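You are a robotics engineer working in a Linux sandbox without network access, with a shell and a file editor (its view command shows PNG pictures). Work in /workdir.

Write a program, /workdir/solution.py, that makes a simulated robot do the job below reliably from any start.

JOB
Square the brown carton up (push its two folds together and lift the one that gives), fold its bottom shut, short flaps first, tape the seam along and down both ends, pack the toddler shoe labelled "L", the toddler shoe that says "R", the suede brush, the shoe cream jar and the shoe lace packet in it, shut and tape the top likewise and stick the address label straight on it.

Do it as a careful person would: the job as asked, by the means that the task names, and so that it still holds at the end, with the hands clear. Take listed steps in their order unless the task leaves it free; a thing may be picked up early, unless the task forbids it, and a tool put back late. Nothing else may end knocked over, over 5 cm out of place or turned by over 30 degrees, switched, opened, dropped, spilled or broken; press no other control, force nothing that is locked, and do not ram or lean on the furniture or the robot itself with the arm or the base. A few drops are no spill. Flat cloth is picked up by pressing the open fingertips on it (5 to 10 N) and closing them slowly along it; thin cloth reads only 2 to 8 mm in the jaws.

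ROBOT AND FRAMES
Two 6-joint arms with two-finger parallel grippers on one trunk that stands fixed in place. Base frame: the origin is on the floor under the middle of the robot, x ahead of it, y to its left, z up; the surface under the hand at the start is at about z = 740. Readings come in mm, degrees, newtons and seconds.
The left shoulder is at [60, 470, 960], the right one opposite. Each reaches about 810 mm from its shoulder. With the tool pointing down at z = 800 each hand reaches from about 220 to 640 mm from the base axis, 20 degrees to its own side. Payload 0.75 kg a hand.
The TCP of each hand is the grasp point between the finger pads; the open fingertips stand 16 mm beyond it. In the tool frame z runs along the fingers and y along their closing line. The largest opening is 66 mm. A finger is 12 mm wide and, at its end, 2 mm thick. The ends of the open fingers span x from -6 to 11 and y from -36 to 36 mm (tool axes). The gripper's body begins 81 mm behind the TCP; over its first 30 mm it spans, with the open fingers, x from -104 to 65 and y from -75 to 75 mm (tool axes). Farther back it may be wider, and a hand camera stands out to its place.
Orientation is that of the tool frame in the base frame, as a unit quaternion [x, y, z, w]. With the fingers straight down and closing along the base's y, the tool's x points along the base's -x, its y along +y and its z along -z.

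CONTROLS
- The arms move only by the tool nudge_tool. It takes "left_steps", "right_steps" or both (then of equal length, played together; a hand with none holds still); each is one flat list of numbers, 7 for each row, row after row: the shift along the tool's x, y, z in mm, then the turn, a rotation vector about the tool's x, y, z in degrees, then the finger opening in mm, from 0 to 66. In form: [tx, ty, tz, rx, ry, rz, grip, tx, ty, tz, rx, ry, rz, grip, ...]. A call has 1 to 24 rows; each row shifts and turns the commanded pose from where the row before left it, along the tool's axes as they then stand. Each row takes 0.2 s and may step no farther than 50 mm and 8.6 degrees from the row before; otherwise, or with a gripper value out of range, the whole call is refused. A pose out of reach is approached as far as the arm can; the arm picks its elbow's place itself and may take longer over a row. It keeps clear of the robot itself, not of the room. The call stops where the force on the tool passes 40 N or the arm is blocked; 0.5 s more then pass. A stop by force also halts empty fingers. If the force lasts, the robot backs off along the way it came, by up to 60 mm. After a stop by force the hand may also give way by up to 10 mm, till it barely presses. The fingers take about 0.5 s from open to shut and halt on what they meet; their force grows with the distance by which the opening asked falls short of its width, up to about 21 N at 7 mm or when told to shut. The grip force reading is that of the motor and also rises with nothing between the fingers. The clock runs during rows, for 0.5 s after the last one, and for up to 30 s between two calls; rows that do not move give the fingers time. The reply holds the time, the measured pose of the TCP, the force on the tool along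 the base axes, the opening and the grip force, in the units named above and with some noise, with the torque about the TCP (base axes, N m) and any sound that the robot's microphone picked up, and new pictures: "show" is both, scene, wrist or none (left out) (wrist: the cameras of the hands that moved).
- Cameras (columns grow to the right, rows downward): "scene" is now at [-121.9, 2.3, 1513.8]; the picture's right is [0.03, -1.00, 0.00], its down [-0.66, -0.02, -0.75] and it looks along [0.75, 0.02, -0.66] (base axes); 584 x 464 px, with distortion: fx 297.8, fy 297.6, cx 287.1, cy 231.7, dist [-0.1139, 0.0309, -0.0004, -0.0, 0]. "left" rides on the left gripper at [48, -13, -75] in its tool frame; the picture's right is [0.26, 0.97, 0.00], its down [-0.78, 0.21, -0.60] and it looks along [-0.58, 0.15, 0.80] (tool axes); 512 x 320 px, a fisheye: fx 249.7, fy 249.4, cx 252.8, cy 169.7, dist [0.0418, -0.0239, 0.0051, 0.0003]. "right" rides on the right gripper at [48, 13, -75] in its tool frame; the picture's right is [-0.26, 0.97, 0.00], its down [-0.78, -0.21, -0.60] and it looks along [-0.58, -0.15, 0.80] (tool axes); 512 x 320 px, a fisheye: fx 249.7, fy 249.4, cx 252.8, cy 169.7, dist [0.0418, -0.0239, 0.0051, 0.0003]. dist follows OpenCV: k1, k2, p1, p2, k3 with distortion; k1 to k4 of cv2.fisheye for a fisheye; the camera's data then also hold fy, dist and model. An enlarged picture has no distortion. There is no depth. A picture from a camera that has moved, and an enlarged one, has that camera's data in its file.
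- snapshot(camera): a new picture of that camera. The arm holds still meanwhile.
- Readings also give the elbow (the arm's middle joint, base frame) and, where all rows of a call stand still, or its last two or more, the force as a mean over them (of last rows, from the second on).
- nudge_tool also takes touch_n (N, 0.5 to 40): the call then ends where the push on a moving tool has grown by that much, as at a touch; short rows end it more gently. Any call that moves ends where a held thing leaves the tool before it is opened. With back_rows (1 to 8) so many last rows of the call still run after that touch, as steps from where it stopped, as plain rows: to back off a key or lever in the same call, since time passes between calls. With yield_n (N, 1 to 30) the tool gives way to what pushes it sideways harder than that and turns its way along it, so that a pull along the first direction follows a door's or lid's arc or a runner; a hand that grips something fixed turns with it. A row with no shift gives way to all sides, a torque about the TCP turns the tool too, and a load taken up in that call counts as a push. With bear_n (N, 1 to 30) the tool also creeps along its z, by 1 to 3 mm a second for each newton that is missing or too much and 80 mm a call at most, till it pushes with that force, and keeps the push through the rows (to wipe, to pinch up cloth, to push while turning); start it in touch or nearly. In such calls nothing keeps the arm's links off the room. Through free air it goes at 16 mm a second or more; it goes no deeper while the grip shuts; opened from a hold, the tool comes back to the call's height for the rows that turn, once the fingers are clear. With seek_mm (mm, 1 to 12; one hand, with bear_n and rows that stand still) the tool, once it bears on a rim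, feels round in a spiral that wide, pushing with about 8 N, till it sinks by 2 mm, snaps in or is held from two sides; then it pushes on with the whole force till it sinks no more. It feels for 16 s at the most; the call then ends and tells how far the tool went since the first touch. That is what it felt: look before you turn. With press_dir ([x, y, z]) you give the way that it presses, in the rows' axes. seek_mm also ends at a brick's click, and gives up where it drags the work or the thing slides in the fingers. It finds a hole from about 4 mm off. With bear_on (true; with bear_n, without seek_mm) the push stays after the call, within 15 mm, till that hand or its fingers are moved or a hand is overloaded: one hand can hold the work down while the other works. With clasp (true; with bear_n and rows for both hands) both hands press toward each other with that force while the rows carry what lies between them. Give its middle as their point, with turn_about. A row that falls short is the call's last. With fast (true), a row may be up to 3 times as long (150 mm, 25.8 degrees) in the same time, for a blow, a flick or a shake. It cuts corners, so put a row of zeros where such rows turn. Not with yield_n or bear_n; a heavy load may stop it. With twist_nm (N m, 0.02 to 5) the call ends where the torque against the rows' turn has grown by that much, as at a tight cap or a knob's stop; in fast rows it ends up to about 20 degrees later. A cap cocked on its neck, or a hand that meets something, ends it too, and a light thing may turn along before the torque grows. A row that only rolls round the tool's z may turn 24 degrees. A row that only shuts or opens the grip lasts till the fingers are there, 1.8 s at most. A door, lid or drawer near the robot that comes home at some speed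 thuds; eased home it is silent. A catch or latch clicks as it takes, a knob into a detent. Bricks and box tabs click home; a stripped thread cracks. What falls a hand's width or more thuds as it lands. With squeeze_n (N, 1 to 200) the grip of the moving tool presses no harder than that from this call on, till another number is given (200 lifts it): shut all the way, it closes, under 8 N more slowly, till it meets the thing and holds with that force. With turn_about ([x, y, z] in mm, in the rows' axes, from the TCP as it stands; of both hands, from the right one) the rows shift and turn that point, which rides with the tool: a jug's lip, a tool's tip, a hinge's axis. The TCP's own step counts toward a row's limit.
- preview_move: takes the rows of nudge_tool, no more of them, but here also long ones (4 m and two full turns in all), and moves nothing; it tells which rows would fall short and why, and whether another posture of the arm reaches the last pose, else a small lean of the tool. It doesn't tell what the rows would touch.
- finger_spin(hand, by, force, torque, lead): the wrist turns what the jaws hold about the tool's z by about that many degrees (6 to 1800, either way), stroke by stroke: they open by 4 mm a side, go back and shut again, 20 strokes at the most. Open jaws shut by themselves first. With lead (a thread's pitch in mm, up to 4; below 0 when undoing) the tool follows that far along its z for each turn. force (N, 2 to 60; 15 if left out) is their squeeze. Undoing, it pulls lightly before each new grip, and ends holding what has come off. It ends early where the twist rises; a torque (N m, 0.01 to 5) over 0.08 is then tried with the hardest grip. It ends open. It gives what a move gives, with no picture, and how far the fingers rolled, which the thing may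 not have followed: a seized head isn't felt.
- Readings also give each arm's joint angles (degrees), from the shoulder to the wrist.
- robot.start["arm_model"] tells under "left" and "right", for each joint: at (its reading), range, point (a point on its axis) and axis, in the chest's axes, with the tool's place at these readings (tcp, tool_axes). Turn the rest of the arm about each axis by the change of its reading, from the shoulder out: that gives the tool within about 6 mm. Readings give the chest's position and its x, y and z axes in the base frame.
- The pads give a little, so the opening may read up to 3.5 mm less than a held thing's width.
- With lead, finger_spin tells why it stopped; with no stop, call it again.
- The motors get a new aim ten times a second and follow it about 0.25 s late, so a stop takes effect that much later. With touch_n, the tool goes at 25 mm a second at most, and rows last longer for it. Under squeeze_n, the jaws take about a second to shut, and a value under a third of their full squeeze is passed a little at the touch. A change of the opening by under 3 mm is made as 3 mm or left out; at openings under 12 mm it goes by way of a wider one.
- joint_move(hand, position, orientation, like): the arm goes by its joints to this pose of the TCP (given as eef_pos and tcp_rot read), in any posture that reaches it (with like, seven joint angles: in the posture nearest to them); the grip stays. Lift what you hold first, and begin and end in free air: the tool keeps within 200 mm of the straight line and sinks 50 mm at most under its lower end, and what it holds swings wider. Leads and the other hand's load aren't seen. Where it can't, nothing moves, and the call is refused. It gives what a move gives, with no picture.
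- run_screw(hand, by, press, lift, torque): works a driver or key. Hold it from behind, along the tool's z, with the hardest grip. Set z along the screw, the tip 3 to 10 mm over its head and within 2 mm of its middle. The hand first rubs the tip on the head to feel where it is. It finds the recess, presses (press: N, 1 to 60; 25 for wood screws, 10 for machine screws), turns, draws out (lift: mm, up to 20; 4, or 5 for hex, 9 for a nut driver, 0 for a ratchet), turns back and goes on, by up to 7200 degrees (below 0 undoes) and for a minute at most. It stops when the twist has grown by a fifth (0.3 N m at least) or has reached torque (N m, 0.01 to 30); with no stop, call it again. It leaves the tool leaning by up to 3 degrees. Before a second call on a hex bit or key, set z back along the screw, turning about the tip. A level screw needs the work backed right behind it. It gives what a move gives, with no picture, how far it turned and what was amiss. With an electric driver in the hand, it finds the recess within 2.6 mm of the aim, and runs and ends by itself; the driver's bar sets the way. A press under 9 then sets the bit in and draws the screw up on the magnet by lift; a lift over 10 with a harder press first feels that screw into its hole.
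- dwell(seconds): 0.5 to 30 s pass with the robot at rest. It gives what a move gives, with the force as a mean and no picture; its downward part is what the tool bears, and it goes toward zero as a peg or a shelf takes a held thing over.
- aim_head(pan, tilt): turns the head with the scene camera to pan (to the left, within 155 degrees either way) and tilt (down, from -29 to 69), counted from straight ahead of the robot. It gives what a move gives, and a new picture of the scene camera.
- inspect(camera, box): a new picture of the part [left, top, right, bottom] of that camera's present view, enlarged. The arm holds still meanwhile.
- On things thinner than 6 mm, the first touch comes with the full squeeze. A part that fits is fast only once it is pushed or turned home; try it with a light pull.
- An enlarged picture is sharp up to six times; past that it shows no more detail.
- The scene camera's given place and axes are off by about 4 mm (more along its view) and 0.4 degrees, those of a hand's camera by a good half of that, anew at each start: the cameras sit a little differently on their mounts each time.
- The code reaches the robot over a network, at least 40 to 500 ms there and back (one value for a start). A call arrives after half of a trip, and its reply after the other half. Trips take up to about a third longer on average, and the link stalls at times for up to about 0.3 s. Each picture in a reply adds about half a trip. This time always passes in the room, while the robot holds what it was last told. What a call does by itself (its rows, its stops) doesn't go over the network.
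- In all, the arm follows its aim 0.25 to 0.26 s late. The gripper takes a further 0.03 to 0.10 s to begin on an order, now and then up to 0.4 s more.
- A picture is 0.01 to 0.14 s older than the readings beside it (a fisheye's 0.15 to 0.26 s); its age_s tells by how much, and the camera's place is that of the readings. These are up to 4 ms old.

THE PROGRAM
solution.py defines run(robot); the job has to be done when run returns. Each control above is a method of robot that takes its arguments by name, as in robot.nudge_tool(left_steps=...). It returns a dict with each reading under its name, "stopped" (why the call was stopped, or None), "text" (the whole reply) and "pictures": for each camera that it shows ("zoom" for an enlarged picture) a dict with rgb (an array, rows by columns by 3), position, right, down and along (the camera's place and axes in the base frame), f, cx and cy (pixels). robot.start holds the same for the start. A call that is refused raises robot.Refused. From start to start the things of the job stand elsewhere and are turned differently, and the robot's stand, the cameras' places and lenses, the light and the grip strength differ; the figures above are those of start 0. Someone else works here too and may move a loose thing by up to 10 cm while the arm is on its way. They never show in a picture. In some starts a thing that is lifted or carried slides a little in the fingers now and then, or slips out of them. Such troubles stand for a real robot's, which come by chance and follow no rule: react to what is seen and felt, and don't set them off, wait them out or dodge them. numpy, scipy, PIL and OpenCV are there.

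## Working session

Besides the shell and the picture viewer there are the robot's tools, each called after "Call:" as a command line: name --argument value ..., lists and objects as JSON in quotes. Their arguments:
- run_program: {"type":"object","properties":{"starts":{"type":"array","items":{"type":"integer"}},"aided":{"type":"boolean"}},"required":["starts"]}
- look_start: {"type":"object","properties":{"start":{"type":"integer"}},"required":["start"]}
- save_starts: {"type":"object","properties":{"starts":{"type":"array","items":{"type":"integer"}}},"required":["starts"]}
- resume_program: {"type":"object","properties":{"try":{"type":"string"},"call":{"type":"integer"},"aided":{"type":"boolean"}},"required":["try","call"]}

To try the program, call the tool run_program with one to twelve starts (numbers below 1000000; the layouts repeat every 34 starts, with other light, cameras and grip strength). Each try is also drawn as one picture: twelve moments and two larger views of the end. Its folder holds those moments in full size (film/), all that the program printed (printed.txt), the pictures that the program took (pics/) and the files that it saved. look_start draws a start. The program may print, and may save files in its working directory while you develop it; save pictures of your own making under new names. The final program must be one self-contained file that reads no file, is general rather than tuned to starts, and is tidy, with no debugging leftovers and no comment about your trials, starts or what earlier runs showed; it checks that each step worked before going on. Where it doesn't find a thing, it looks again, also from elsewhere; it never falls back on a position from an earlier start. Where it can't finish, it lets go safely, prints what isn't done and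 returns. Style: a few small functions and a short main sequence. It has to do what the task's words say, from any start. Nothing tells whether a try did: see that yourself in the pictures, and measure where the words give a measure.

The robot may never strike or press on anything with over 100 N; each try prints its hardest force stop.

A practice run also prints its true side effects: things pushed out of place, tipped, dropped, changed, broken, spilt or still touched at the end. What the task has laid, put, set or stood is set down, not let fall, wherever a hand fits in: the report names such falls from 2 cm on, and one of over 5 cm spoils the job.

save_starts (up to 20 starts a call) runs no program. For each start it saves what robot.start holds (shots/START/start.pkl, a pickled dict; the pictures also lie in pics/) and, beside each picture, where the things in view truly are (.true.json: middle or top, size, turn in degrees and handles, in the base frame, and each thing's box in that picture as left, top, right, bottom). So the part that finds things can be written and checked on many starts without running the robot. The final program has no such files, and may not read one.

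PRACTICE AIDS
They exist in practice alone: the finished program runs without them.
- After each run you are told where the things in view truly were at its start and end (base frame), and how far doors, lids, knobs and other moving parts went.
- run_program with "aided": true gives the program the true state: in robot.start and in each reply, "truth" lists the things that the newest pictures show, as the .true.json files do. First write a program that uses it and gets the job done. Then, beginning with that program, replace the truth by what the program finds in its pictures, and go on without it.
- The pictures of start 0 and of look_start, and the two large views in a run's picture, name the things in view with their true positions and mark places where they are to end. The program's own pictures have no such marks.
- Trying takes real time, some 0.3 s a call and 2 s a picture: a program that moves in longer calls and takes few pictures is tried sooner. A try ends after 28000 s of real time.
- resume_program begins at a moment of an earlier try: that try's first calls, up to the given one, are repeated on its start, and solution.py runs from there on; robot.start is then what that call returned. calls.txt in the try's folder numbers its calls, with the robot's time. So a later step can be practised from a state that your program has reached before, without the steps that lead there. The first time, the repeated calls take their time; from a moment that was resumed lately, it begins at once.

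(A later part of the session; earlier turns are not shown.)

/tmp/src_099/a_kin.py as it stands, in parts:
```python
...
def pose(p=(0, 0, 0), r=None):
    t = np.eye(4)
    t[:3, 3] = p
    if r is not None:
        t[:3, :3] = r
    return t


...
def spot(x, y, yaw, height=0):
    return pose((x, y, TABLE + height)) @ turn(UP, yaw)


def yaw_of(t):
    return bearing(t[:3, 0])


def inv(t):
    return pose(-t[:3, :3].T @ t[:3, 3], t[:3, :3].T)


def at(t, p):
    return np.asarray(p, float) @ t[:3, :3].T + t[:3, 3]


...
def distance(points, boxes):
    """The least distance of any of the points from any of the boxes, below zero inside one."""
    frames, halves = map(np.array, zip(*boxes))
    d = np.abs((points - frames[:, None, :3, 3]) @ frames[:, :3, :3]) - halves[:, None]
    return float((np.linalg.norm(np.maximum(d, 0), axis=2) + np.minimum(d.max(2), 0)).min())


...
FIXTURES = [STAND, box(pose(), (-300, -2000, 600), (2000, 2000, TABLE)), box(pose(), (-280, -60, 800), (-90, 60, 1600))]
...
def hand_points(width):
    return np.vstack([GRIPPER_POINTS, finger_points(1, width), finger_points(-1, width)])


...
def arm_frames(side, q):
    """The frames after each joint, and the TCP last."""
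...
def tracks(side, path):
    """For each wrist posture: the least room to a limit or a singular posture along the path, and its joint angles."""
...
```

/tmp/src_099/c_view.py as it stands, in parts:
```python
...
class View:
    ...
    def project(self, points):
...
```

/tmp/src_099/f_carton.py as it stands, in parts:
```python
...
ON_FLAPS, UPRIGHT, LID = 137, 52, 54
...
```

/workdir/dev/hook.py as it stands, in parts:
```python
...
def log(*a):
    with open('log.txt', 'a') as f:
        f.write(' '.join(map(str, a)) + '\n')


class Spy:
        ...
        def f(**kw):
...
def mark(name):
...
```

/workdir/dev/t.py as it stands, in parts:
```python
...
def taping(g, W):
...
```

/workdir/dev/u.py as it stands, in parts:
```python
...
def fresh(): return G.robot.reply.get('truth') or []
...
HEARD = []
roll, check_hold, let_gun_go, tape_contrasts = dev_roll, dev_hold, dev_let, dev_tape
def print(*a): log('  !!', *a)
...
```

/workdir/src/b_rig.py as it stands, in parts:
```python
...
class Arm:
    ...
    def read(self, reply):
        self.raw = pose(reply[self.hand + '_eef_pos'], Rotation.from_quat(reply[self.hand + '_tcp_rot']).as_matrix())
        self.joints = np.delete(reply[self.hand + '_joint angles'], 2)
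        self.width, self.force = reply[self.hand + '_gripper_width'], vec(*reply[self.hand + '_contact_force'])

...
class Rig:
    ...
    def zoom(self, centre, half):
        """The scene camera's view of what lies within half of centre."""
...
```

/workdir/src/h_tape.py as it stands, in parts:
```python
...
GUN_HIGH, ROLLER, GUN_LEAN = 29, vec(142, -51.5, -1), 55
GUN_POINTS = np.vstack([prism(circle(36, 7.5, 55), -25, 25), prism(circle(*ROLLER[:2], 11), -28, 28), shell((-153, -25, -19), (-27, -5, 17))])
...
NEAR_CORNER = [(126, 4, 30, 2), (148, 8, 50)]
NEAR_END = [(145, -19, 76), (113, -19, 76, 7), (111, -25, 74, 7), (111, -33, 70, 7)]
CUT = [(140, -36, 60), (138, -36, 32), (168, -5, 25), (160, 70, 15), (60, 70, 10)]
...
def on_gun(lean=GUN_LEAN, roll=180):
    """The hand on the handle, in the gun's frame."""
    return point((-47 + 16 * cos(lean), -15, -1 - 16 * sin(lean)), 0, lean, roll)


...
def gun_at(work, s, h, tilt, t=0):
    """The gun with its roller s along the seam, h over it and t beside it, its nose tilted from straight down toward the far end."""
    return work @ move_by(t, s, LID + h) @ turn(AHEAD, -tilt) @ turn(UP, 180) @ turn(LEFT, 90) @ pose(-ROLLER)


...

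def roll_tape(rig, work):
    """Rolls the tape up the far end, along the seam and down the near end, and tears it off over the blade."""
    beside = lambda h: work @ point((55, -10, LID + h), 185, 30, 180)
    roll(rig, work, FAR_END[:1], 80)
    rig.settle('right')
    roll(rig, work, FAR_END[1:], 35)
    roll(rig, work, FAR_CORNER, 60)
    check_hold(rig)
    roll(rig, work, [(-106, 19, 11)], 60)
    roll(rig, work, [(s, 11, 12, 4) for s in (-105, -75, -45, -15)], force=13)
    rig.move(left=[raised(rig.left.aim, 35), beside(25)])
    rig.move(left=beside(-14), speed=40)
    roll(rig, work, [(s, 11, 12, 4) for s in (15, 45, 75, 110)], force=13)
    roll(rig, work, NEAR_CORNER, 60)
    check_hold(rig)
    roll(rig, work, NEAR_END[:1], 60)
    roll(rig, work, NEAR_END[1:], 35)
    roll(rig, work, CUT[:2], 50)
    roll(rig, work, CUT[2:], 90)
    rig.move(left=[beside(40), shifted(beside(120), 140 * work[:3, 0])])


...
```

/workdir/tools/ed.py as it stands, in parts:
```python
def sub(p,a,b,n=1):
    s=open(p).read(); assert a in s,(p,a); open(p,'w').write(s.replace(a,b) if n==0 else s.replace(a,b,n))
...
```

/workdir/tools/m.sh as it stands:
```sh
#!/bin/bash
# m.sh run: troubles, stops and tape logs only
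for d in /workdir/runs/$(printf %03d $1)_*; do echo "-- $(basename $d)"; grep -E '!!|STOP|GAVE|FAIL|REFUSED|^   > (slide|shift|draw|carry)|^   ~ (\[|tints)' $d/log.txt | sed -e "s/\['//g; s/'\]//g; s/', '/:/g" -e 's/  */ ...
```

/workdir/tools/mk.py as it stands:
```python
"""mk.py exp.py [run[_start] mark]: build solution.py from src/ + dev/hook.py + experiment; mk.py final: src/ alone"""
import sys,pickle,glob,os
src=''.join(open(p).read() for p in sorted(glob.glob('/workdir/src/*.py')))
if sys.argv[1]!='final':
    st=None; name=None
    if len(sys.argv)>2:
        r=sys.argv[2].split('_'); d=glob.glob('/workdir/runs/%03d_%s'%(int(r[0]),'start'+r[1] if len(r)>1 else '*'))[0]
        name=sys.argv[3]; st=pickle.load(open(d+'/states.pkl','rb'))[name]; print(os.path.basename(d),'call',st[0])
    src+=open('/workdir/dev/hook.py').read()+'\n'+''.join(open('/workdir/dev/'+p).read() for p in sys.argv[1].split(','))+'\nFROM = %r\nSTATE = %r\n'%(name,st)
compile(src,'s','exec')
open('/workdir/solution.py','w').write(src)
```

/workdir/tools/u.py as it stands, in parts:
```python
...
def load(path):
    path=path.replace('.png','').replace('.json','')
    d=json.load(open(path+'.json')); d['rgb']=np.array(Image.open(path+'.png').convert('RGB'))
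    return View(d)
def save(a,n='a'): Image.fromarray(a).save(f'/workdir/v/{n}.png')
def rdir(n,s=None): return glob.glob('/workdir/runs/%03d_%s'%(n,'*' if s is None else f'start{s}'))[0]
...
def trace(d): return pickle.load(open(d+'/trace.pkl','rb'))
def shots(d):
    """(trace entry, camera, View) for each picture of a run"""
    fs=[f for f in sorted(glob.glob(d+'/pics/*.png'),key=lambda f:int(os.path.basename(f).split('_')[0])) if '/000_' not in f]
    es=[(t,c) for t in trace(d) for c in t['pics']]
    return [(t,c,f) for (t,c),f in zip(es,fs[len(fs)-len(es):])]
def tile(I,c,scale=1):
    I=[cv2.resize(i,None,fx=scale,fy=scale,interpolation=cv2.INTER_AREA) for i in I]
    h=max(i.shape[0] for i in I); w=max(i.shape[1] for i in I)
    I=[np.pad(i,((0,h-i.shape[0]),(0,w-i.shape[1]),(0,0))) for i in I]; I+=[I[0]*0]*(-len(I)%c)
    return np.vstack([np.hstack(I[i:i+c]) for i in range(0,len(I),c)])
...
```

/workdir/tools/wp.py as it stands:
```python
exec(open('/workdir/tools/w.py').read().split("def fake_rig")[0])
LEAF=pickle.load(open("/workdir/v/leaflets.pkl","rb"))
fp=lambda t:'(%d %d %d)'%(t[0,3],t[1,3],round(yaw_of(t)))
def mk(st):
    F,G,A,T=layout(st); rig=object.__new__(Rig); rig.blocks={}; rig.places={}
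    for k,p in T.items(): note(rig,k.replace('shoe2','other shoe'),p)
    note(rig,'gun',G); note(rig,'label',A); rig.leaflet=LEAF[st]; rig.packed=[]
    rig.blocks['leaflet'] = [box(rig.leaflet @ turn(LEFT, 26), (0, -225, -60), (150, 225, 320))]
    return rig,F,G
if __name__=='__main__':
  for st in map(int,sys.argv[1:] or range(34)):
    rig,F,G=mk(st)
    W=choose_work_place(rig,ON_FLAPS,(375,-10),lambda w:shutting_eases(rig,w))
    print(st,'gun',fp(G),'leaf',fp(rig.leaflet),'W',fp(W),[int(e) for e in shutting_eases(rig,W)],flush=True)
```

View /workdir/v/a.png

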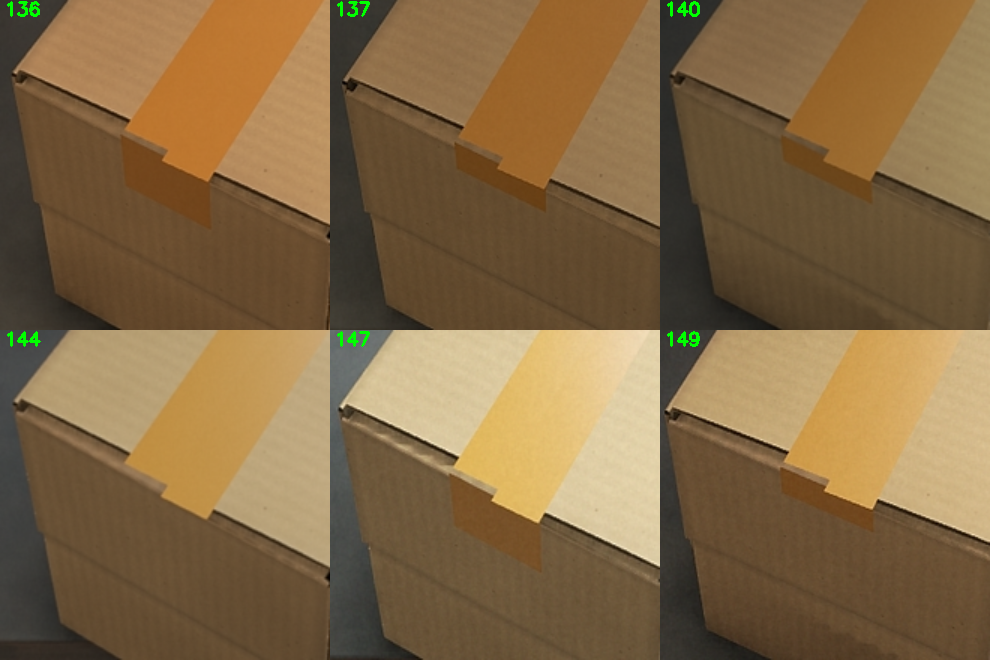

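```bash
cd /workdir && cat > /tmp/nt.py <<'E'
exec(open('/workdir/tools/u.py').read())
# roll calls of the first taping(s): joint deviation and tool offset in the carton frame
for s in map(int,sys.argv[2:]):
    T=trace(rdir(int(sys.argv[1]),s)); W=None; n=0
    for i,e in enumerate(T):
        if e.get('carton'): C=e['carton'][1]; W=C['place']@C.get('attitude',pose())
        if e.get('tag')=='check_hold' and 'roll_tape' in e['at']+T[i-1]['at']:
            n+=1
            if n%2==0 and n<=int(os.environ.get('N',2)):
                print(s,'W',W[:3,3].astype(int),int(yaw_of(W)))
                for x in T[i+1:i+4]:
                    q=np.delete(x['r']['right_joint angles'],2); A=arm_frames(-1,q)[-1]; B=arm_frames(-1,x['q']['right'])[-1]; rol=at(inv(on_gun()),ROLLER)
                    print('   dq',q-x['q']['right'],'roller off',W[:3,:3].T@(at(A,rol)-at(B,rol)),'F',(W[:3,:3].T@x['r']['right_contact_force']).round(),'q',q.astype(int),x['r'].get('heard') or '',x['r']['right_gripper_width'],x['r']['right_gripper_force'])
E
python3 /tmp/nt.py 101 136 137 140 144 147 149 139 | sed 's/  */ /g'
```

```text
136 W [380 -13 877] 60
 dq [ 0. 0.2 -0.5 0.4 0.2 -0.4] roller off [-1. 0.1 -0.5] F [-10. -10. -3.] q [105 47 62 -90 74 30] 21.8 27.0
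 dq [ 0.9 0.3 -0.3 -0.4 0.1 0.6] roller off [ 0.6 10.3 -0.2] F [10. 14. -6.] q [101 40 72 -91 68 38] rip 22.4 26.8
 dq [ 0.1 0.2 0.3 -0.5 -0.1 0.2] roller off [ 0.3 -0.6 -1.9] F [11. 7. -4.] q [ 90 18 82 -66 47 43] 22.4 26.8
137 W [368 -9 877] 61
 dq [ 0.1 -0. -0.5 -0. 0.2 -0.6] roller off [-0. 0.3 3.6] F [-3. -3. -2.] q [105 46 64 -89 74 33] 21.8 33.2
 dq [ 1. 0. -0.1 -0.3 0. 0.7] roller off [ 0.2 11.7 0.3] F [10. 14. -7.] q [101 40 73 -90 68 41] rip 21.8 33.2
 dq [ 0.2 0.2 0.2 -0.3 -0. 0. ] roller off [-0.9 0.2 -2.9] F [10. 7. -5.] q [ 90 18 84 -66 47 47] 21.8 33.3
140 W [369 -8 877] 61
 dq [-0. 0.5 -0.9 0.5 0.2 -0.8] roller off [-0.3 0. -0.9] F [-10. -9. -2.] q [105 45 65 -88 72 28] 21.7 32.8
 dq [ 0.9 0.2 -0.7 0.1 -0.2 0.5] roller off [ 1.9 12.4 -0.7] F [ 9. 13. -7.] q [102 39 74 -89 66 37] rip 21.7 32.9
 dq [ 0.2 0.2 -0.2 -0.3 0.2 -0. ] roller off [0.5 0.6 0.1] F [11. 7. -4.] q [ 90 17 84 -66 45 42] 21.7 33.1
144 W [370 -11 877] 61
 dq [-0. 0.1 -0.4 0.5 0.4 -0.5] roller off [-2.2 -1. -0.4] F [-10. -11. -3.] q [105 47 61 -83 77 28] 21.8 19.7
 dq [ 0.7 -0.1 0.2 -0.3 -0.2 0.7] roller off [ 0.5 7.7 -0.3] F [10. 12. -7.] q [102 40 72 -83 71 36] 23.4 20.2
 dq [-0.1 -0.1 0.3 -0.1 -0.2 -0.1] roller off [-0.7 -1.7 -1. ] F [11. 7. -3.] q [ 90 17 82 -58 50 40] 23.5 19.8
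147 W [369 -11 877] 61
 dq [ 0. -0.1 -0.4 0.4 0.2 -0.2] roller off [-0.7 0.5 1.3] F [-5. -5. -2.] q [106 43 68 -87 73 33] 21.8 24.9
 dq [ 0.8 -0.1 0.1 -0.2 -0.1 0.4] roller off [0.5 8.4 0.8] F [ 9. 12. -7.] q [102 37 77 -88 66 41] rip 22.4 24.9
 dq [ 0.1 0.2 0.1 0.1 0. -0.1] roller off [-1.1 0.1 -2.4] F [ 9. 6. -5.] q [ 90 16 86 -64 45 45] 22.4 24.6
149 W [372 -23 877] 61
 dq [-0. -0.1 0.2 0.2 0.1 -0.1] roller off [-1.4 -1.1 -0.8] F [-7. -8. -2.] q [106 41 74 -89 71 34] 21.6 28.7
 dq [ 1. 0. -0.4 0.1 -0.2 0.4] roller off [ 0.6 12.6 -0.1] F [ 9. 14. -7.] q [102 35 81 -89 65 42] rip 21.9 29.6
 dq [ 0.1 -0. 0.1 -0.2 0. -0.2] roller off [-0.3 -0.8 0. ] F [ 8. 6. -5.] q [ 90 13 90 -67 43 47] 21.9 29.3
139 W [371 -6 877] 61
 dq [-0. 0.3 -0.5 0.5 0.2 -0.5] roller off [-1.4 -0.4 -1.4] F [-11. -12. -2.] q [106 50 56 -90 77 25] 21.9 21.2
 dq [ 0.8 0.1 -0.2 -0.4 -0.2 0.7] roller off [1.7 9.6 0.5] F [12. 15. -6.] q [102 43 67 -90 70 34] rip 23.7 21.7
 dq [ 0.1 0.3 -0. -0.3 0.1 -0.2] roller off [ 0.1 -1.1 -0.7] F [11. 6. -4.] q [ 91 21 78 -64 51 38] 23.4 22.3
```

```bash
cd /workdir && cat > /tmp/q6.py <<'E'
exec(open('/workdir/tools/u.py').read())
for H in (ON_FLAPS,UPRIGHT):
  for xy in ((375,-10,62),(365,20,62),(385,-15,58)):
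    W=spot(*xy,H); o=[]
    for tilt in (70,76,82,88,94,100,106):
        T=[gun_at(W,s,h,tilt,7) for s,h in ((145,-19),(111,-36))]
        P=np.vstack([at(on_gun(),hand_points(22)),GUN_POINTS]); tr=max(tracks(-1,[t@on_gun() for t in T]),key=lambda f:f[0])
        o.append('%d:r%d h%d g%d'%(tilt,tr[0],distance(np.vstack([at(t@on_gun(),hand_points(22)) for t in T]),FIXTURES[:2]),distance(np.vstack([at(t,GUN_POINTS) for t in T]),FIXTURES[:2])))
    print(H,xy,*o)
W=spot(375,-10,62,UPRIGHT); g=gun_at(W,111,-33,76,7); print(at(g,[(-153,-27,0),(-47,-15,0),(36,7.5,0)]), (g@on_gun())[:3,2])
E
python3 /tmp/q6.py; cat dev/x11.py; ls dev
```

```text
137 (375, -10, 62) 70:r27 h100 g78 76:r23 h77 g78 82:r19 h54 g78 88:r15 h31 g69 94:r10 h4 g58 100:r7 h-16 g36 106:r3 h-16 g6
137 (365, 20, 62) 70:r14 h100 g74 76:r12 h77 g74 82:r9 h54 g74 88:r6 h31 g69 94:r1 h4 g58 100:r-2 h-16 g36 106:r-6 h-16 g6
137 (385, -15, 58) 70:r20 h100 g86 76:r17 h77 g86 82:r13 h54 g80 88:r9 h31 g69 94:r5 h4 g58 100:r1 h-16 g36 106:r-2 h-16 g6
52 (375, -10, 62) 70:r19 h15 g13 76:r14 h-7 g4 82:r9 h-13 g-4 88:r4 h-16 g-15 94:r0 h-16 g-15 100:r-5 h-16 g-16 106:r-10 h-41 g-16
UNTIL = 'tape1'
base.py
c12.py
cal2.py
d1.py
e1.py
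e10.py
e11.py
e12.py
e13.py
e14.py
e15.py
e16.py
e2.py
e3.py
e4.py
e5.py
e6.py
e7.py
e8.py
e9.py
hook.py
j1.py
j2.py
j3.py
j4.py
j5.py
j6.py
j7.py
j8.py
k1.py
k2.py
kin.py
m.py
p1.py
p2.py
s1.py
t.py
tp.py
u.py
until.py
x1.py
x10.py
x11.py
x2.py
x3.py
x5.py
x6.py
x7.py
x8.py
x9.pyTraceback (most recent call last):
  File "/tmp/q6.py", line 7, in <module>
    P=np.vstack([at(on_gun(),hand_points(22)),GUN_POINTS]); tr=max(tracks(-1,[t@on_gun() for t in T]),key=lambda f:f[0])
                                                               ~~~^^^^^^^^^^^^^^^^^^^^^^^^^^^^^^^^^^^^^^^^^^^^^^^^^^^^^^
ValueError: max() iterable argument is empty
```

```bash
cd /workdir && cat > dev/n1.py <<'E'
class Enough(Exception): pass
def dev_roll2(rig, work, keys, *a, f=roll, **k):
    if keys == NEAR_CORNER: rig.wk = work; mark('corner'); raise Enough()
    f(rig, work, keys, *a, **k)
roll = dev_roll2
UNTIL = 'tape2'
E
python3 tools/mk.py u.py,n1.py 101_144 shut1
```

```text
101_start144 call 151
```

Call:
resume_program --try "101_start144" --call 151 --aided true

```text
start 144: the program ran to its end; ended at 307 s after 20 calls; force stops 0; side effects: pc carton back bottom is still touched; pc gun is still touched; picture: runs/102_start144/film.png
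truly, at the start (base frame, mm): brown carton middle [491.0, 150.0, 742.0], turned -90.0 degrees; toddler shoe middle [421.0, 435.0, 762.0], turned 0.0 degrees; brown carton inside top [446.0, 150.0, 828.0], turned -90.0 degrees; toddler shoe middle [421.0, 345.0, 762.0], turned 0.0 degrees; suede brush middle [459.0, 537.0, 754.0], turned -103.0 degrees; shoe cream jar middle [709.0, 463.0, 759.0], turned 49.0 degrees; shoe lace packet middle [643.0, 372.0, 751.0], turned 168.0 degrees; address label middle [561.0, -400.0, 815.0], turned -90.0 degrees; brown carton back bottom flap middle [397.0, -20.0, 752.0], turned to 0.0 degrees (shut 90.0, open 0.0); brown carton front bottom flap middle [397.0, 150.0, 742.0], turned to 0.0 degrees (shut 90.0, open 0.0); brown carton left bottom flap middle [401.0, 185.0, 749.0], turned to 0.0 degrees (shut 90.0, open 0.0); brown carton back wall middle [491.0, -20.0, 752.0], turned to 178.0 degrees (shut 90.0, open 0.0); brown carton left wall middle [491.0, 185.0, 749.0], turned to 2.0 degrees (shut 90.0, open 0.0); brown carton back top flap middle [585.0, -20.0, 752.0], turned to 0.0 degrees (shut 90.0, open 0.0); brown carton front top flap middle [585.0, 150.0, 742.0], turned to 0.0 degrees (shut 90.0, open 0.0); brown carton left top flap middle [581.0, 185.0, 749.0], turned to 0.0 degrees (shut 90.0, open 0.0)
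truly, at the end (base frame, mm): brown carton middle [326.0, -86.0, 876.0], turned -29.0 degrees; toddler shoe middle [421.0, 435.0, 762.0], turned 0.0 degrees; brown carton inside top [368.0, -10.0, 921.0], turned -29.0 degrees; toddler shoe middle [421.0, 345.0, 762.0], turned 0.0 degrees; suede brush middle [459.0, 537.0, 754.0], turned -103.0 degrees; shoe cream jar middle [709.0, 463.0, 759.0], turned 49.0 degrees; shoe lace packet middle [643.0, 372.0, 751.0], turned 168.0 degrees; brown carton back bottom flap middle [394.0, 25.0, 927.0], turned to 90.3 degrees (shut 90.0, open 0.0); brown carton back wall middle [415.0, 62.0, 876.0], turned to 92.3 degrees (shut 90.0, open 0.0); red tape gun middle [294.0, 30.0, 1089.0], turned -33.0 degrees; brown carton left bottom flap middle [301.0, 25.0, 923.0], turned to 90.0 degrees (shut 90.0, open 0.0); brown carton front bottom flap middle [346.0, -48.0, 927.0], turned to 90.2 degrees (shut 90.0, open 0.0); brown carton back top flap middle [415.0, 61.0, 783.0], turned to 2.4 degrees (shut 90.0, open 0.0); brown carton left wall middle [264.0, 47.0, 876.0], turned to 87.7 degrees (shut 90.0, open 0.0); brown carton left top flap middle [264.0, 47.0, 786.0], turned to 0.0 degrees (shut 90.0, open 0.0); brown carton front top flap middle [326.0, -86.0, 783.0], turned to 0.3 degrees (shut 90.0, open 0.0)
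truly, parts that move: brown carton back bottom flap turns from 90 (shut) to 0 (open) degrees: 0 at the start, -2.5 to 90.3 on the way, 90.3 at the end; brown carton front bottom flap turns from 90 (shut) to 0 (open) degrees: 0 at the start, -2.5 to 90.3 on the way, 90.2 at the end; brown carton left bottom flap turns from 90 (shut) to 0 (open) degrees: 0 at the start, 0 to 118.4 on the way, 90 at the end; brown carton back wall turns from 90 (shut) to 0 (open) degrees: 178 at the start, 87.9 to 178 on the way, 92.3 at the end; brown carton left wall turns from 90 (shut) to 0 (open) degrees: 2 at the start, 2 to 92.1 on the way, 87.7 at the end; brown carton back top flap turns from 90 (shut) to 0 (open) degrees: 0 at the start, -0.4 to 5.6 on the way, 2.4 at the end; brown carton front top flap turns from 90 (shut) to 0 (open) degrees: 0 at the start, -2.7 to 3.4 on the way, 0.3 at the end; brown carton left top flap turns from 90 (shut) to 0 (open) degrees: 0 at the start, 0 to 0 on the way, 0 at the end
```

```bash
cd /workdir && cat > dev/n2.py <<'E'
def probe(g, keys, speed=35, pic=True):
    work = g.wk; HEARD.clear(); roll(g, work, keys, speed); a = g.right; rol = at(inv(g.hold), ROLLER); s = ''
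    if pic:
        g.zoom(work[:3, 3], 300); T = {t['name']: t for t in fresh()}
        if 'red tape gun' in T: t = T['red tape gun']; s += ' gun %s t%s' % (at(inv(work), t['centre']) - at(inv(work), (a.tcp @ inv(g.hold))[:3, 3]), t['tilt'])
        if 'brown carton' in T: t = T['brown carton']; s += ' box %s t%s' % (at(inv(work), t['centre']), t['tilt'])
    log('  ', keys[-1], HEARD[-1], 'w', a.width, 'dq1 %.2f' % (a.joints - a.q)[0], 'off', work[:3, :3].T @ (at(a.tcp, rol) - at(a.aim, rol)), s)
def dev_main(g):
    roll(g, g.wk, NEAR_CORNER, 60); check_hold(g); log(HEARD)
    trial(g)
E
cat > dev/n3.py <<'E'
def trial(g):
    probe(g, [(145, -19, 76)], 60)
    for s in (128, 120, 113, 106, 99, 92): probe(g, [(s, -19, 76, 7)])
    for h in (-25, -31, -37, -43): probe(g, [(92, h, 76, 7)])
E
python3 tools/mk.py u.py,n2.py,n3.py 102_144 corner
```

```text
102_start144 call 171
```

Call:
resume_program --try "102_start144" --call 171 --aided true

```text
start 144: the program ran to its end; ended at 328 s after 25 calls; force stops 0; side effects: pc carton back bottom is still touched; pc gun is still touched; picture: runs/103_start144/film.png
truly, at the start (base frame, mm): brown carton middle [491.0, 150.0, 742.0], turned -90.0 degrees; toddler shoe middle [421.0, 435.0, 762.0], turned 0.0 degrees; brown carton inside top [446.0, 150.0, 828.0], turned -90.0 degrees; toddler shoe middle [421.0, 345.0, 762.0], turned 0.0 degrees; suede brush middle [459.0, 537.0, 754.0], turned -103.0 degrees; shoe cream jar middle [709.0, 463.0, 759.0], turned 49.0 degrees; shoe lace packet middle [643.0, 372.0, 751.0], turned 168.0 degrees; address label middle [561.0, -400.0, 815.0], turned -90.0 degrees; brown carton back bottom flap middle [397.0, -20.0, 752.0], turned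 to 0.0 degrees (shut 90.0, open 0.0); brown carton front bottom flap middle [397.0, 150.0, 742.0], turned to 0.0 degrees (shut 90.0, open 0.0); brown carton left bottom flap middle [401.0, 185.0, 749.0], turned to 0.0 degrees (shut 90.0, open 0.0); brown carton back wall middle [491.0, -20.0, 752.0], turned to 178.0 degrees (shut 90.0, open 0.0); brown carton left wall middle [491.0, 185.0, 749.0], turned to 2.0 degrees (shut 90.0, open 0.0); brown carton back top flap middle [585.0, -20.0, 752.0], turned to 0.0 degrees (shut 90.0, open 0.0); brown carton front top flap middle [585.0, 150.0, 742.0], turned to 0.0 degrees (shut 90.0, open 0.0); brown carton left top flap middle [581.0, 185.0, 749.0], turned to 0.0 degrees (shut 90.0, open 0.0)
truly, at the end (base frame, mm): brown carton middle [334.0, -92.0, 876.0], turned -28.0 degrees; toddler shoe middle [421.0, 435.0, 762.0], turned 0.0 degrees; brown carton inside top [374.0, -15.0, 921.0], turned -28.0 degrees; toddler shoe middle [421.0, 345.0, 762.0], turned 0.0 degrees; suede brush middle [459.0, 537.0, 754.0], turned -103.0 degrees; shoe cream jar middle [709.0, 463.0, 759.0], turned 49.0 degrees; shoe lace packet middle [643.0, 372.0, 751.0], turned 168.0 degrees; address label middle [561.0, -400.0, 815.0], turned -90.0 degrees; brown carton back bottom flap middle [400.0, 21.0, 927.0], turned to 90.3 degrees (shut 90.0, open 0.0); brown carton back wall middle [420.0, 59.0, 876.0], turned to 92.3 degrees (shut 90.0, open 0.0); red tape gun middle [167.0, 94.0, 956.0], turned -32.0 degrees; brown carton right bottom flap middle [448.0, -52.0, 923.0], turned to 90.0 degrees (shut 90.0, open 0.0); brown carton left bottom flap middle [307.0, 19.0, 923.0], turned to 90.0 degrees (shut 90.0, open 0.0); brown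 carton front bottom flap middle [354.0, -53.0, 927.0], turned to 90.2 degrees (shut 90.0, open 0.0); brown carton right wall middle [485.0, -73.0, 876.0], turned to 87.7 degrees (shut 90.0, open 0.0); brown carton left wall middle [269.0, 40.0, 876.0], turned to 87.7 degrees (shut 90.0, open 0.0)
truly, parts that move: brown carton back bottom flap turns from 90 (shut) to 0 (open) degrees: 0 at the start, 0 to 90.3 on the way, 90.3 at the end; brown carton front bottom flap turns from 90 (shut) to 0 (open) degrees: 0 at the start, 0 to 90.3 on the way, 90.2 at the end; brown carton left bottom flap turns from 90 (shut) to 0 (open) degrees: 0 at the start, 0 to 90 on the way, 90 at the end; brown carton back wall turns from 90 (shut) to 0 (open) degrees: 178 at the start, 92.3 to 178 on the way, 92.3 at the end; brown carton left wall turns from 90 (shut) to 0 (open) degrees: 2 at the start, 2 to 87.7 on the way, 87.7 at the end; brown carton back top flap turns from 90 (shut) to 0 (open) degrees: 0 at the start, 0 to 0 on the way, 0 at the end; brown carton front top flap turns from 90 (shut) to 0 (open) degrees: 0 at the start, -0.4 to 0.3 on the way, 0.3 at the end; brown carton left top flap turns from 90 (shut) to 0 (open) degrees: 0 at the start, 0 to 0 on the way, 0 at the end
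```

```bash
cd /workdir && cat runs/103_*/log.txt | sed 's/  */ /g' | cut -c1-150
```

```text
['', '[6 0 -2 0]']
 (145, -19, 76) w 21.8 dq1 -0.03 off [-2.9 -1.3 -0.7] gun [-1.5 2.2 -2.4] t90 box [-86.8 3. -1. ] t90
 (128, -19, 76, 7) w 21.8 dq1 0.41 off [-2.4 3.8 -1.3] gun [-2.1 2.2 -3. ] t90 box [-86.8 3. -1. ] t90
 (120, -19, 76, 7) w 22.4 dq1 0.76 off [-1.5 8.5 -2.5] gun [-2.7 2.4 -5. ] t91 box [-86.8 3. -1. ] t90
 (113, -19, 76, 7) (23) w 23.4 dq1 0.73 off [-1.3 8.1 -2.6] gun [-5. 2. -8.4] t92 box [-86.8 3. -1. ] t90
 (106, -19, 76, 7) r(24) w 24.2 dq1 0.92 off [-0.8 10.5 -3.1] gun [ -5.7 1.9 -11.3] t93 box [-86.8 3. -1. ] t90
 (99, -19, 76, 7) (25) w 25.2 dq1 1.11 off [-0.4 12.6 -3. ] gun [ -7.3 2.9 -13.2] t94 box [-86.8 3. -1. ] t90
 (92, -19, 76, 7) (25) w 25.4 dq1 1.02 off [-0.8 11.5 -4. ] gun [ -8.4 2.4 -13.3] t94 box [-87.4 -6.4 -1. ] t90
 (92, -25, 76, 7) (25) w 25.4 dq1 0.92 off [ 0. 11. 1.1] gun [ -8.2 2.4 -13.8] t94 box [-87.4 -6.4 -1. ] t90
 (92, -31, 76, 7) (25) w 25.4 dq1 0.92 off [ 0.2 10.7 -3.4] gun [ -7.7 2.5 -14.3] t94 box [-87.4 -6.4 -1. ] t90
 (92, -37, 76, 7) (25) w 25.4 dq1 0.92 off [ 0.3 10.8 -5.1] gun [ -7.8 2.4 -14.7] t94 box [-88.3 -6.9 -1. ] t90
 (92, -43, 76, 7) (26) w 25.5 dq1 0.92 off [-0.1 10.7 -4.2] gun [ -7.6 2.3 -14.3] t94 box [-88.3 -6.9 -1. ] t90
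== end call 196 t 327.7 real 93 cpu 0
```

```bash
cd /workdir && python3 - <<'E'
exec(open('/workdir/tools/u.py').read())
I=[]
for t,c,f in shots(rdir(103,144)):
    if c=='zoom':
        g=[x for x in t['r']['truth'] if x['name']=='red tape gun'][0]; print(g['foot_top_z'],g['centre'],t['r']['right_gripper_width'])
        v=load(f); v.pose=v.given@t['rig'][0]; C=t['carton'][1]; W=C['place']@C['attitude']
        p=v.project(at(W,(0,123.5,40)))[0].astype(int); r=70
        I.append(cv2.resize(v.rgb[max(p[1]-r,0):p[1]+r,max(p[0]-r-20,0):p[0]+r-20],(250,250)))
save(tile(I[1:9],4)); print(g)
E
```

```text
Traceback (most recent call last):
  File "<stdin>", line 5, in <module>
KeyError: 'right_gripper_width'
```

View /workdir/v/a.png

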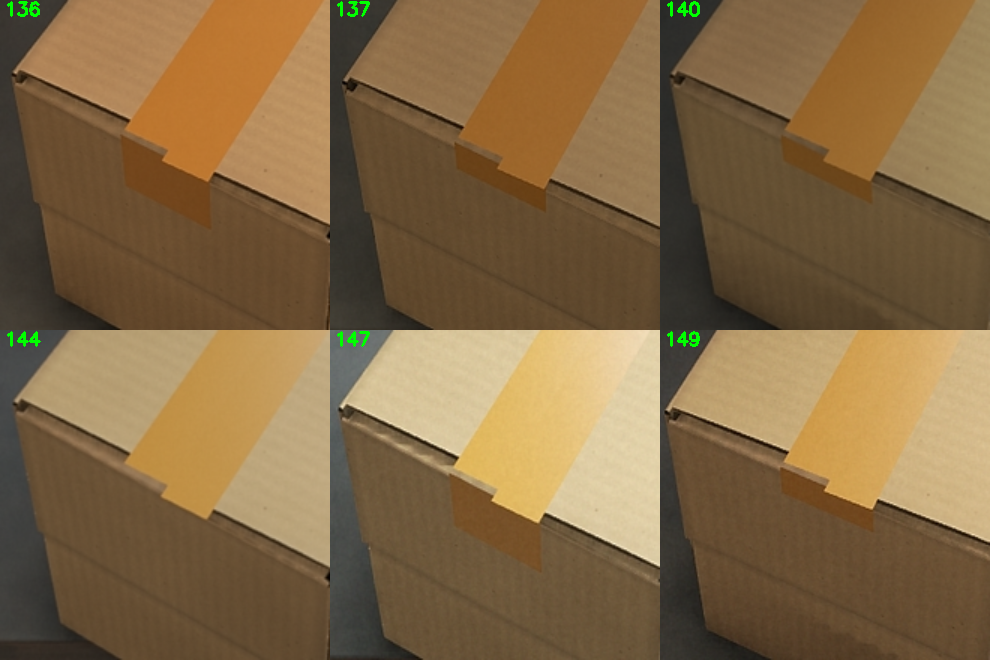

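```bash
cd /workdir && cat > /tmp/np.py <<'E'
exec(open('/workdir/tools/u.py').read())
I=[]
for t,c,f in shots(rdir(int(sys.argv[1]))):
    if c=='zoom':
        v=load(f); v.pose=v.given@t['rig'][0]; C=t['carton'][1]; W=C['place']@C['attitude']
        g=[x for x in t['r']['truth'] if x['name']=='red tape gun']
        if g: print(int(g[0]['foot_top_z'][0]-W[2,3]-LID),int(g[0]['centre'][2]-W[2,3]-LID),end=' | ')
        p=v.project(at(W,(0,123.5,40)))[0].astype(int); r=70
        I.append(cv2.resize(v.rgb[max(p[1]-r,0):p[1]+r,max(p[0]-r-20,0):p[0]+r-20],(250,250)))
save(tile(I[1:11],5))
E
python3 /tmp/np.py 103 && echo ok
```

```text
-37 62 | -39 61 | -48 59 | -60 56 | -69 53 | -77 52 | -79 51 | -80 50 | -91 38 | -99 30 | -104 25 | ok
```

View /workdir/v/a.png

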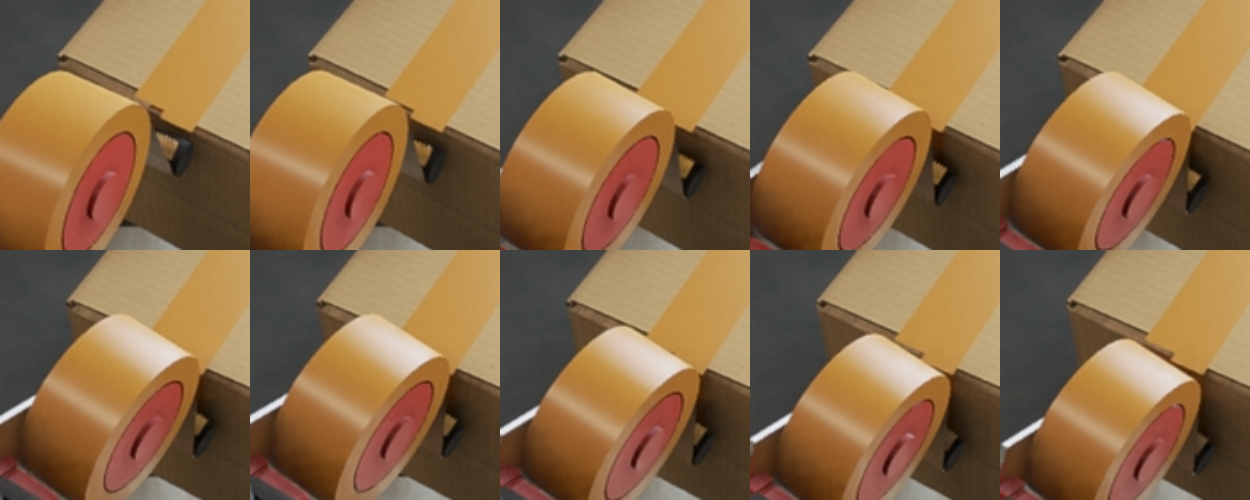

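```bash
cd /workdir && cat > /tmp/e.py <<'E'
exec(open('/workdir/tools/ed.py').read())
H='src/h_tape.py'
sub(H,"NEAR_END = [(145, -19, 76), (113, -19, 76, 7), (111, -25, 74, 7), (111, -33, 70, 7)]","NEAR_END = [(145, -15, 76), (104, -15, 76, 7), (105, -46, 66, 7)]")
sub(H,'''def roll_tape(''','''def roll_down(rig, work):
    """Rolls down the near end, by as much less as the wall has pried the jaws open and let the gun droop."""
    roll(rig, work, NEAR_END[:1], 60)
    shut, (high, low) = rig.right.width, np.array(NEAR_END[1:])
    roll(rig, work, [high], 35)
    roll(rig, work, [low + (high - low) * np.clip((rig.right.width - shut) / 2.6, 0, 1)], 35)


def roll_tape(''')
sub(H,'''    roll(rig, work, NEAR_END[:1], 60)
    roll(rig, work, NEAR_END[1:], 35)
''','''    roll_down(rig, work)
''')
E
python3 /tmp/e.py && python3 tools/mk.py u.py,x11.py 101_144 shut1; python3 tools/wp.py 0 5 26 | cut -c1-200
```

```text
101_start144 call 151
0 gun (478 -304 5) leaf (655 90 -2) W (375 -10 62) [19, 19, 24, 23, 31, 39, 28, 38, 14]
5 gun (455 -198 5) leaf (741 95 0) W (365 20 62) [9, 15, 14, 21, 32, 42, 20, 36, 28]
26 gun (386 -211 5) leaf (672 82 0) W (365 20 62) [9, 15, 14, 21, 32, 42, 20, 36, 28]
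```

Call:
resume_program --try "101_start144" --call 151

```text
start 144: the program ran to its end; ended at 357 s after 42 calls; force stops 0; side effects: none; picture: runs/104_start144/film.png
truly, at the start (base frame, mm): brown carton middle [491.0, 150.0, 742.0], turned -90.0 degrees; toddler shoe middle [421.0, 435.0, 762.0], turned 0.0 degrees; brown carton inside top [446.0, 150.0, 828.0], turned -90.0 degrees; toddler shoe middle [421.0, 345.0, 762.0], turned 0.0 degrees; suede brush middle [459.0, 537.0, 754.0], turned -103.0 degrees; shoe cream jar middle [709.0, 463.0, 759.0], turned 49.0 degrees; shoe lace packet middle [643.0, 372.0, 751.0], turned 168.0 degrees; address label middle [561.0, -400.0, 815.0], turned -90.0 degrees; brown carton back bottom flap middle [397.0, -20.0, 752.0], turned to 0.0 degrees (shut 90.0, open 0.0); brown carton front bottom flap middle [397.0, 150.0, 742.0], turned to 0.0 degrees (shut 90.0, open 0.0); brown carton left bottom flap middle [401.0, 185.0, 749.0], turned to 0.0 degrees (shut 90.0, open 0.0); brown carton back wall middle [491.0, -20.0, 752.0], turned to 178.0 degrees (shut 90.0, open 0.0); brown carton left wall middle [491.0, 185.0, 749.0], turned to 2.0 degrees (shut 90.0, open 0.0); brown carton back top flap middle [585.0, -20.0, 752.0], turned to 0.0 degrees (shut 90.0, open 0.0); brown carton front top flap middle [585.0, 150.0, 742.0], turned to 0.0 degrees (shut 90.0, open 0.0); brown carton left top flap middle [581.0, 185.0, 749.0], turned to 0.0 degrees (shut 90.0, open 0.0)
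truly, at the end (base frame, mm): brown carton middle [326.0, -86.0, 876.0], turned -29.0 degrees; toddler shoe middle [421.0, 435.0, 762.0], turned 0.0 degrees; brown carton inside top [368.0, -10.0, 921.0], turned -29.0 degrees; toddler shoe middle [421.0, 345.0, 762.0], turned 0.0 degrees; suede brush middle [459.0, 537.0, 754.0], turned -103.0 degrees; shoe cream jar middle [709.0, 463.0, 759.0], turned 49.0 degrees; shoe lace packet middle [643.0, 372.0, 751.0], turned 168.0 degrees; address label middle [561.0, -400.0, 815.0], turned -90.0 degrees; brown carton right bottom flap middle [440.0, -49.0, 923.0], turned to 90.0 degrees (shut 90.0, open 0.0); brown carton right wall middle [477.0, -71.0, 876.0], turned to 87.7 degrees (shut 90.0, open 0.0); brown carton front bottom flap middle [347.0, -48.0, 927.0], turned to 90.2 degrees (shut 90.0, open 0.0); brown carton back bottom flap middle [395.0, 25.0, 927.0], turned to 90.3 degrees (shut 90.0, open 0.0); brown carton right top flap middle [477.0, -71.0, 787.0], turned to 0.0 degrees (shut 90.0, open 0.0); brown carton back wall middle [415.0, 62.0, 876.0], turned to 92.3 degrees (shut 90.0, open 0.0); red tape gun middle [505.0, -250.0, 769.0], turned 5.0 degrees; brown carton left bottom flap middle [301.0, 25.0, 923.0], turned to 90.0 degrees (shut 90.0, open 0.0)
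truly, parts that move: brown carton back bottom flap turns from 90 (shut) to 0 (open) degrees: 0 at the start, 0 to 90.3 on the way, 90.3 at the end; brown carton front bottom flap turns from 90 (shut) to 0 (open) degrees: 0 at the start, 0 to 90.3 on the way, 90.2 at the end; brown carton left bottom flap turns from 90 (shut) to 0 (open) degrees: 0 at the start, 0 to 90 on the way, 90 at the end; brown carton back wall turns from 90 (shut) to 0 (open) degrees: 178 at the start, 92.3 to 178 on the way, 92.3 at the end; brown carton left wall turns from 90 (shut) to 0 (open) degrees: 2 at the start, 2 to 87.7 on the way, 87.7 at the end; brown carton back top flap turns from 90 (shut) to 0 (open) degrees: 0 at the start, 0 to 0 on the way, 0 at the end; brown carton front top flap turns from 90 (shut) to 0 (open) degrees: 0 at the start, -0.4 to 0.3 on the way, 0.3 at the end; brown carton left top flap turns from 90 (shut) to 0 (open) degrees: 0 at the start, 0 to 0 on the way, 0 at the end
```

```bash
cd /workdir && tools/m.sh 104; grep "^   f" runs/104*/log.txt | cut -c1-100; python3 tools/mk.py u.py,x11.py 101_137 shut1
```

```text
-- 104_start144
 ~ [0 0 0 1] | | r(26) | | [5 0 0 2] | | rrr | rrr | | [5 0 0 0] | | r(24) | (24) | (24) | S | [8 1 5 0]
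 T 33 29; T 68 73; T 48 45 41 34 28 23 20 13 5 7 13 20 23; T 27 27 27 30 33 34 37 38 43 44 43 44 48;
   f ['confirm_flaps', 'confirm'] a 0.64 (371 -12 61) moved 1 err  [47 85 47 85] sh -2.2
   f ['confirm_flaps', 'confirm'] a 0.85 (370 -12 61) moved 1 err  [90 90 90 90] sh -2.5
101_start137 call 153
```

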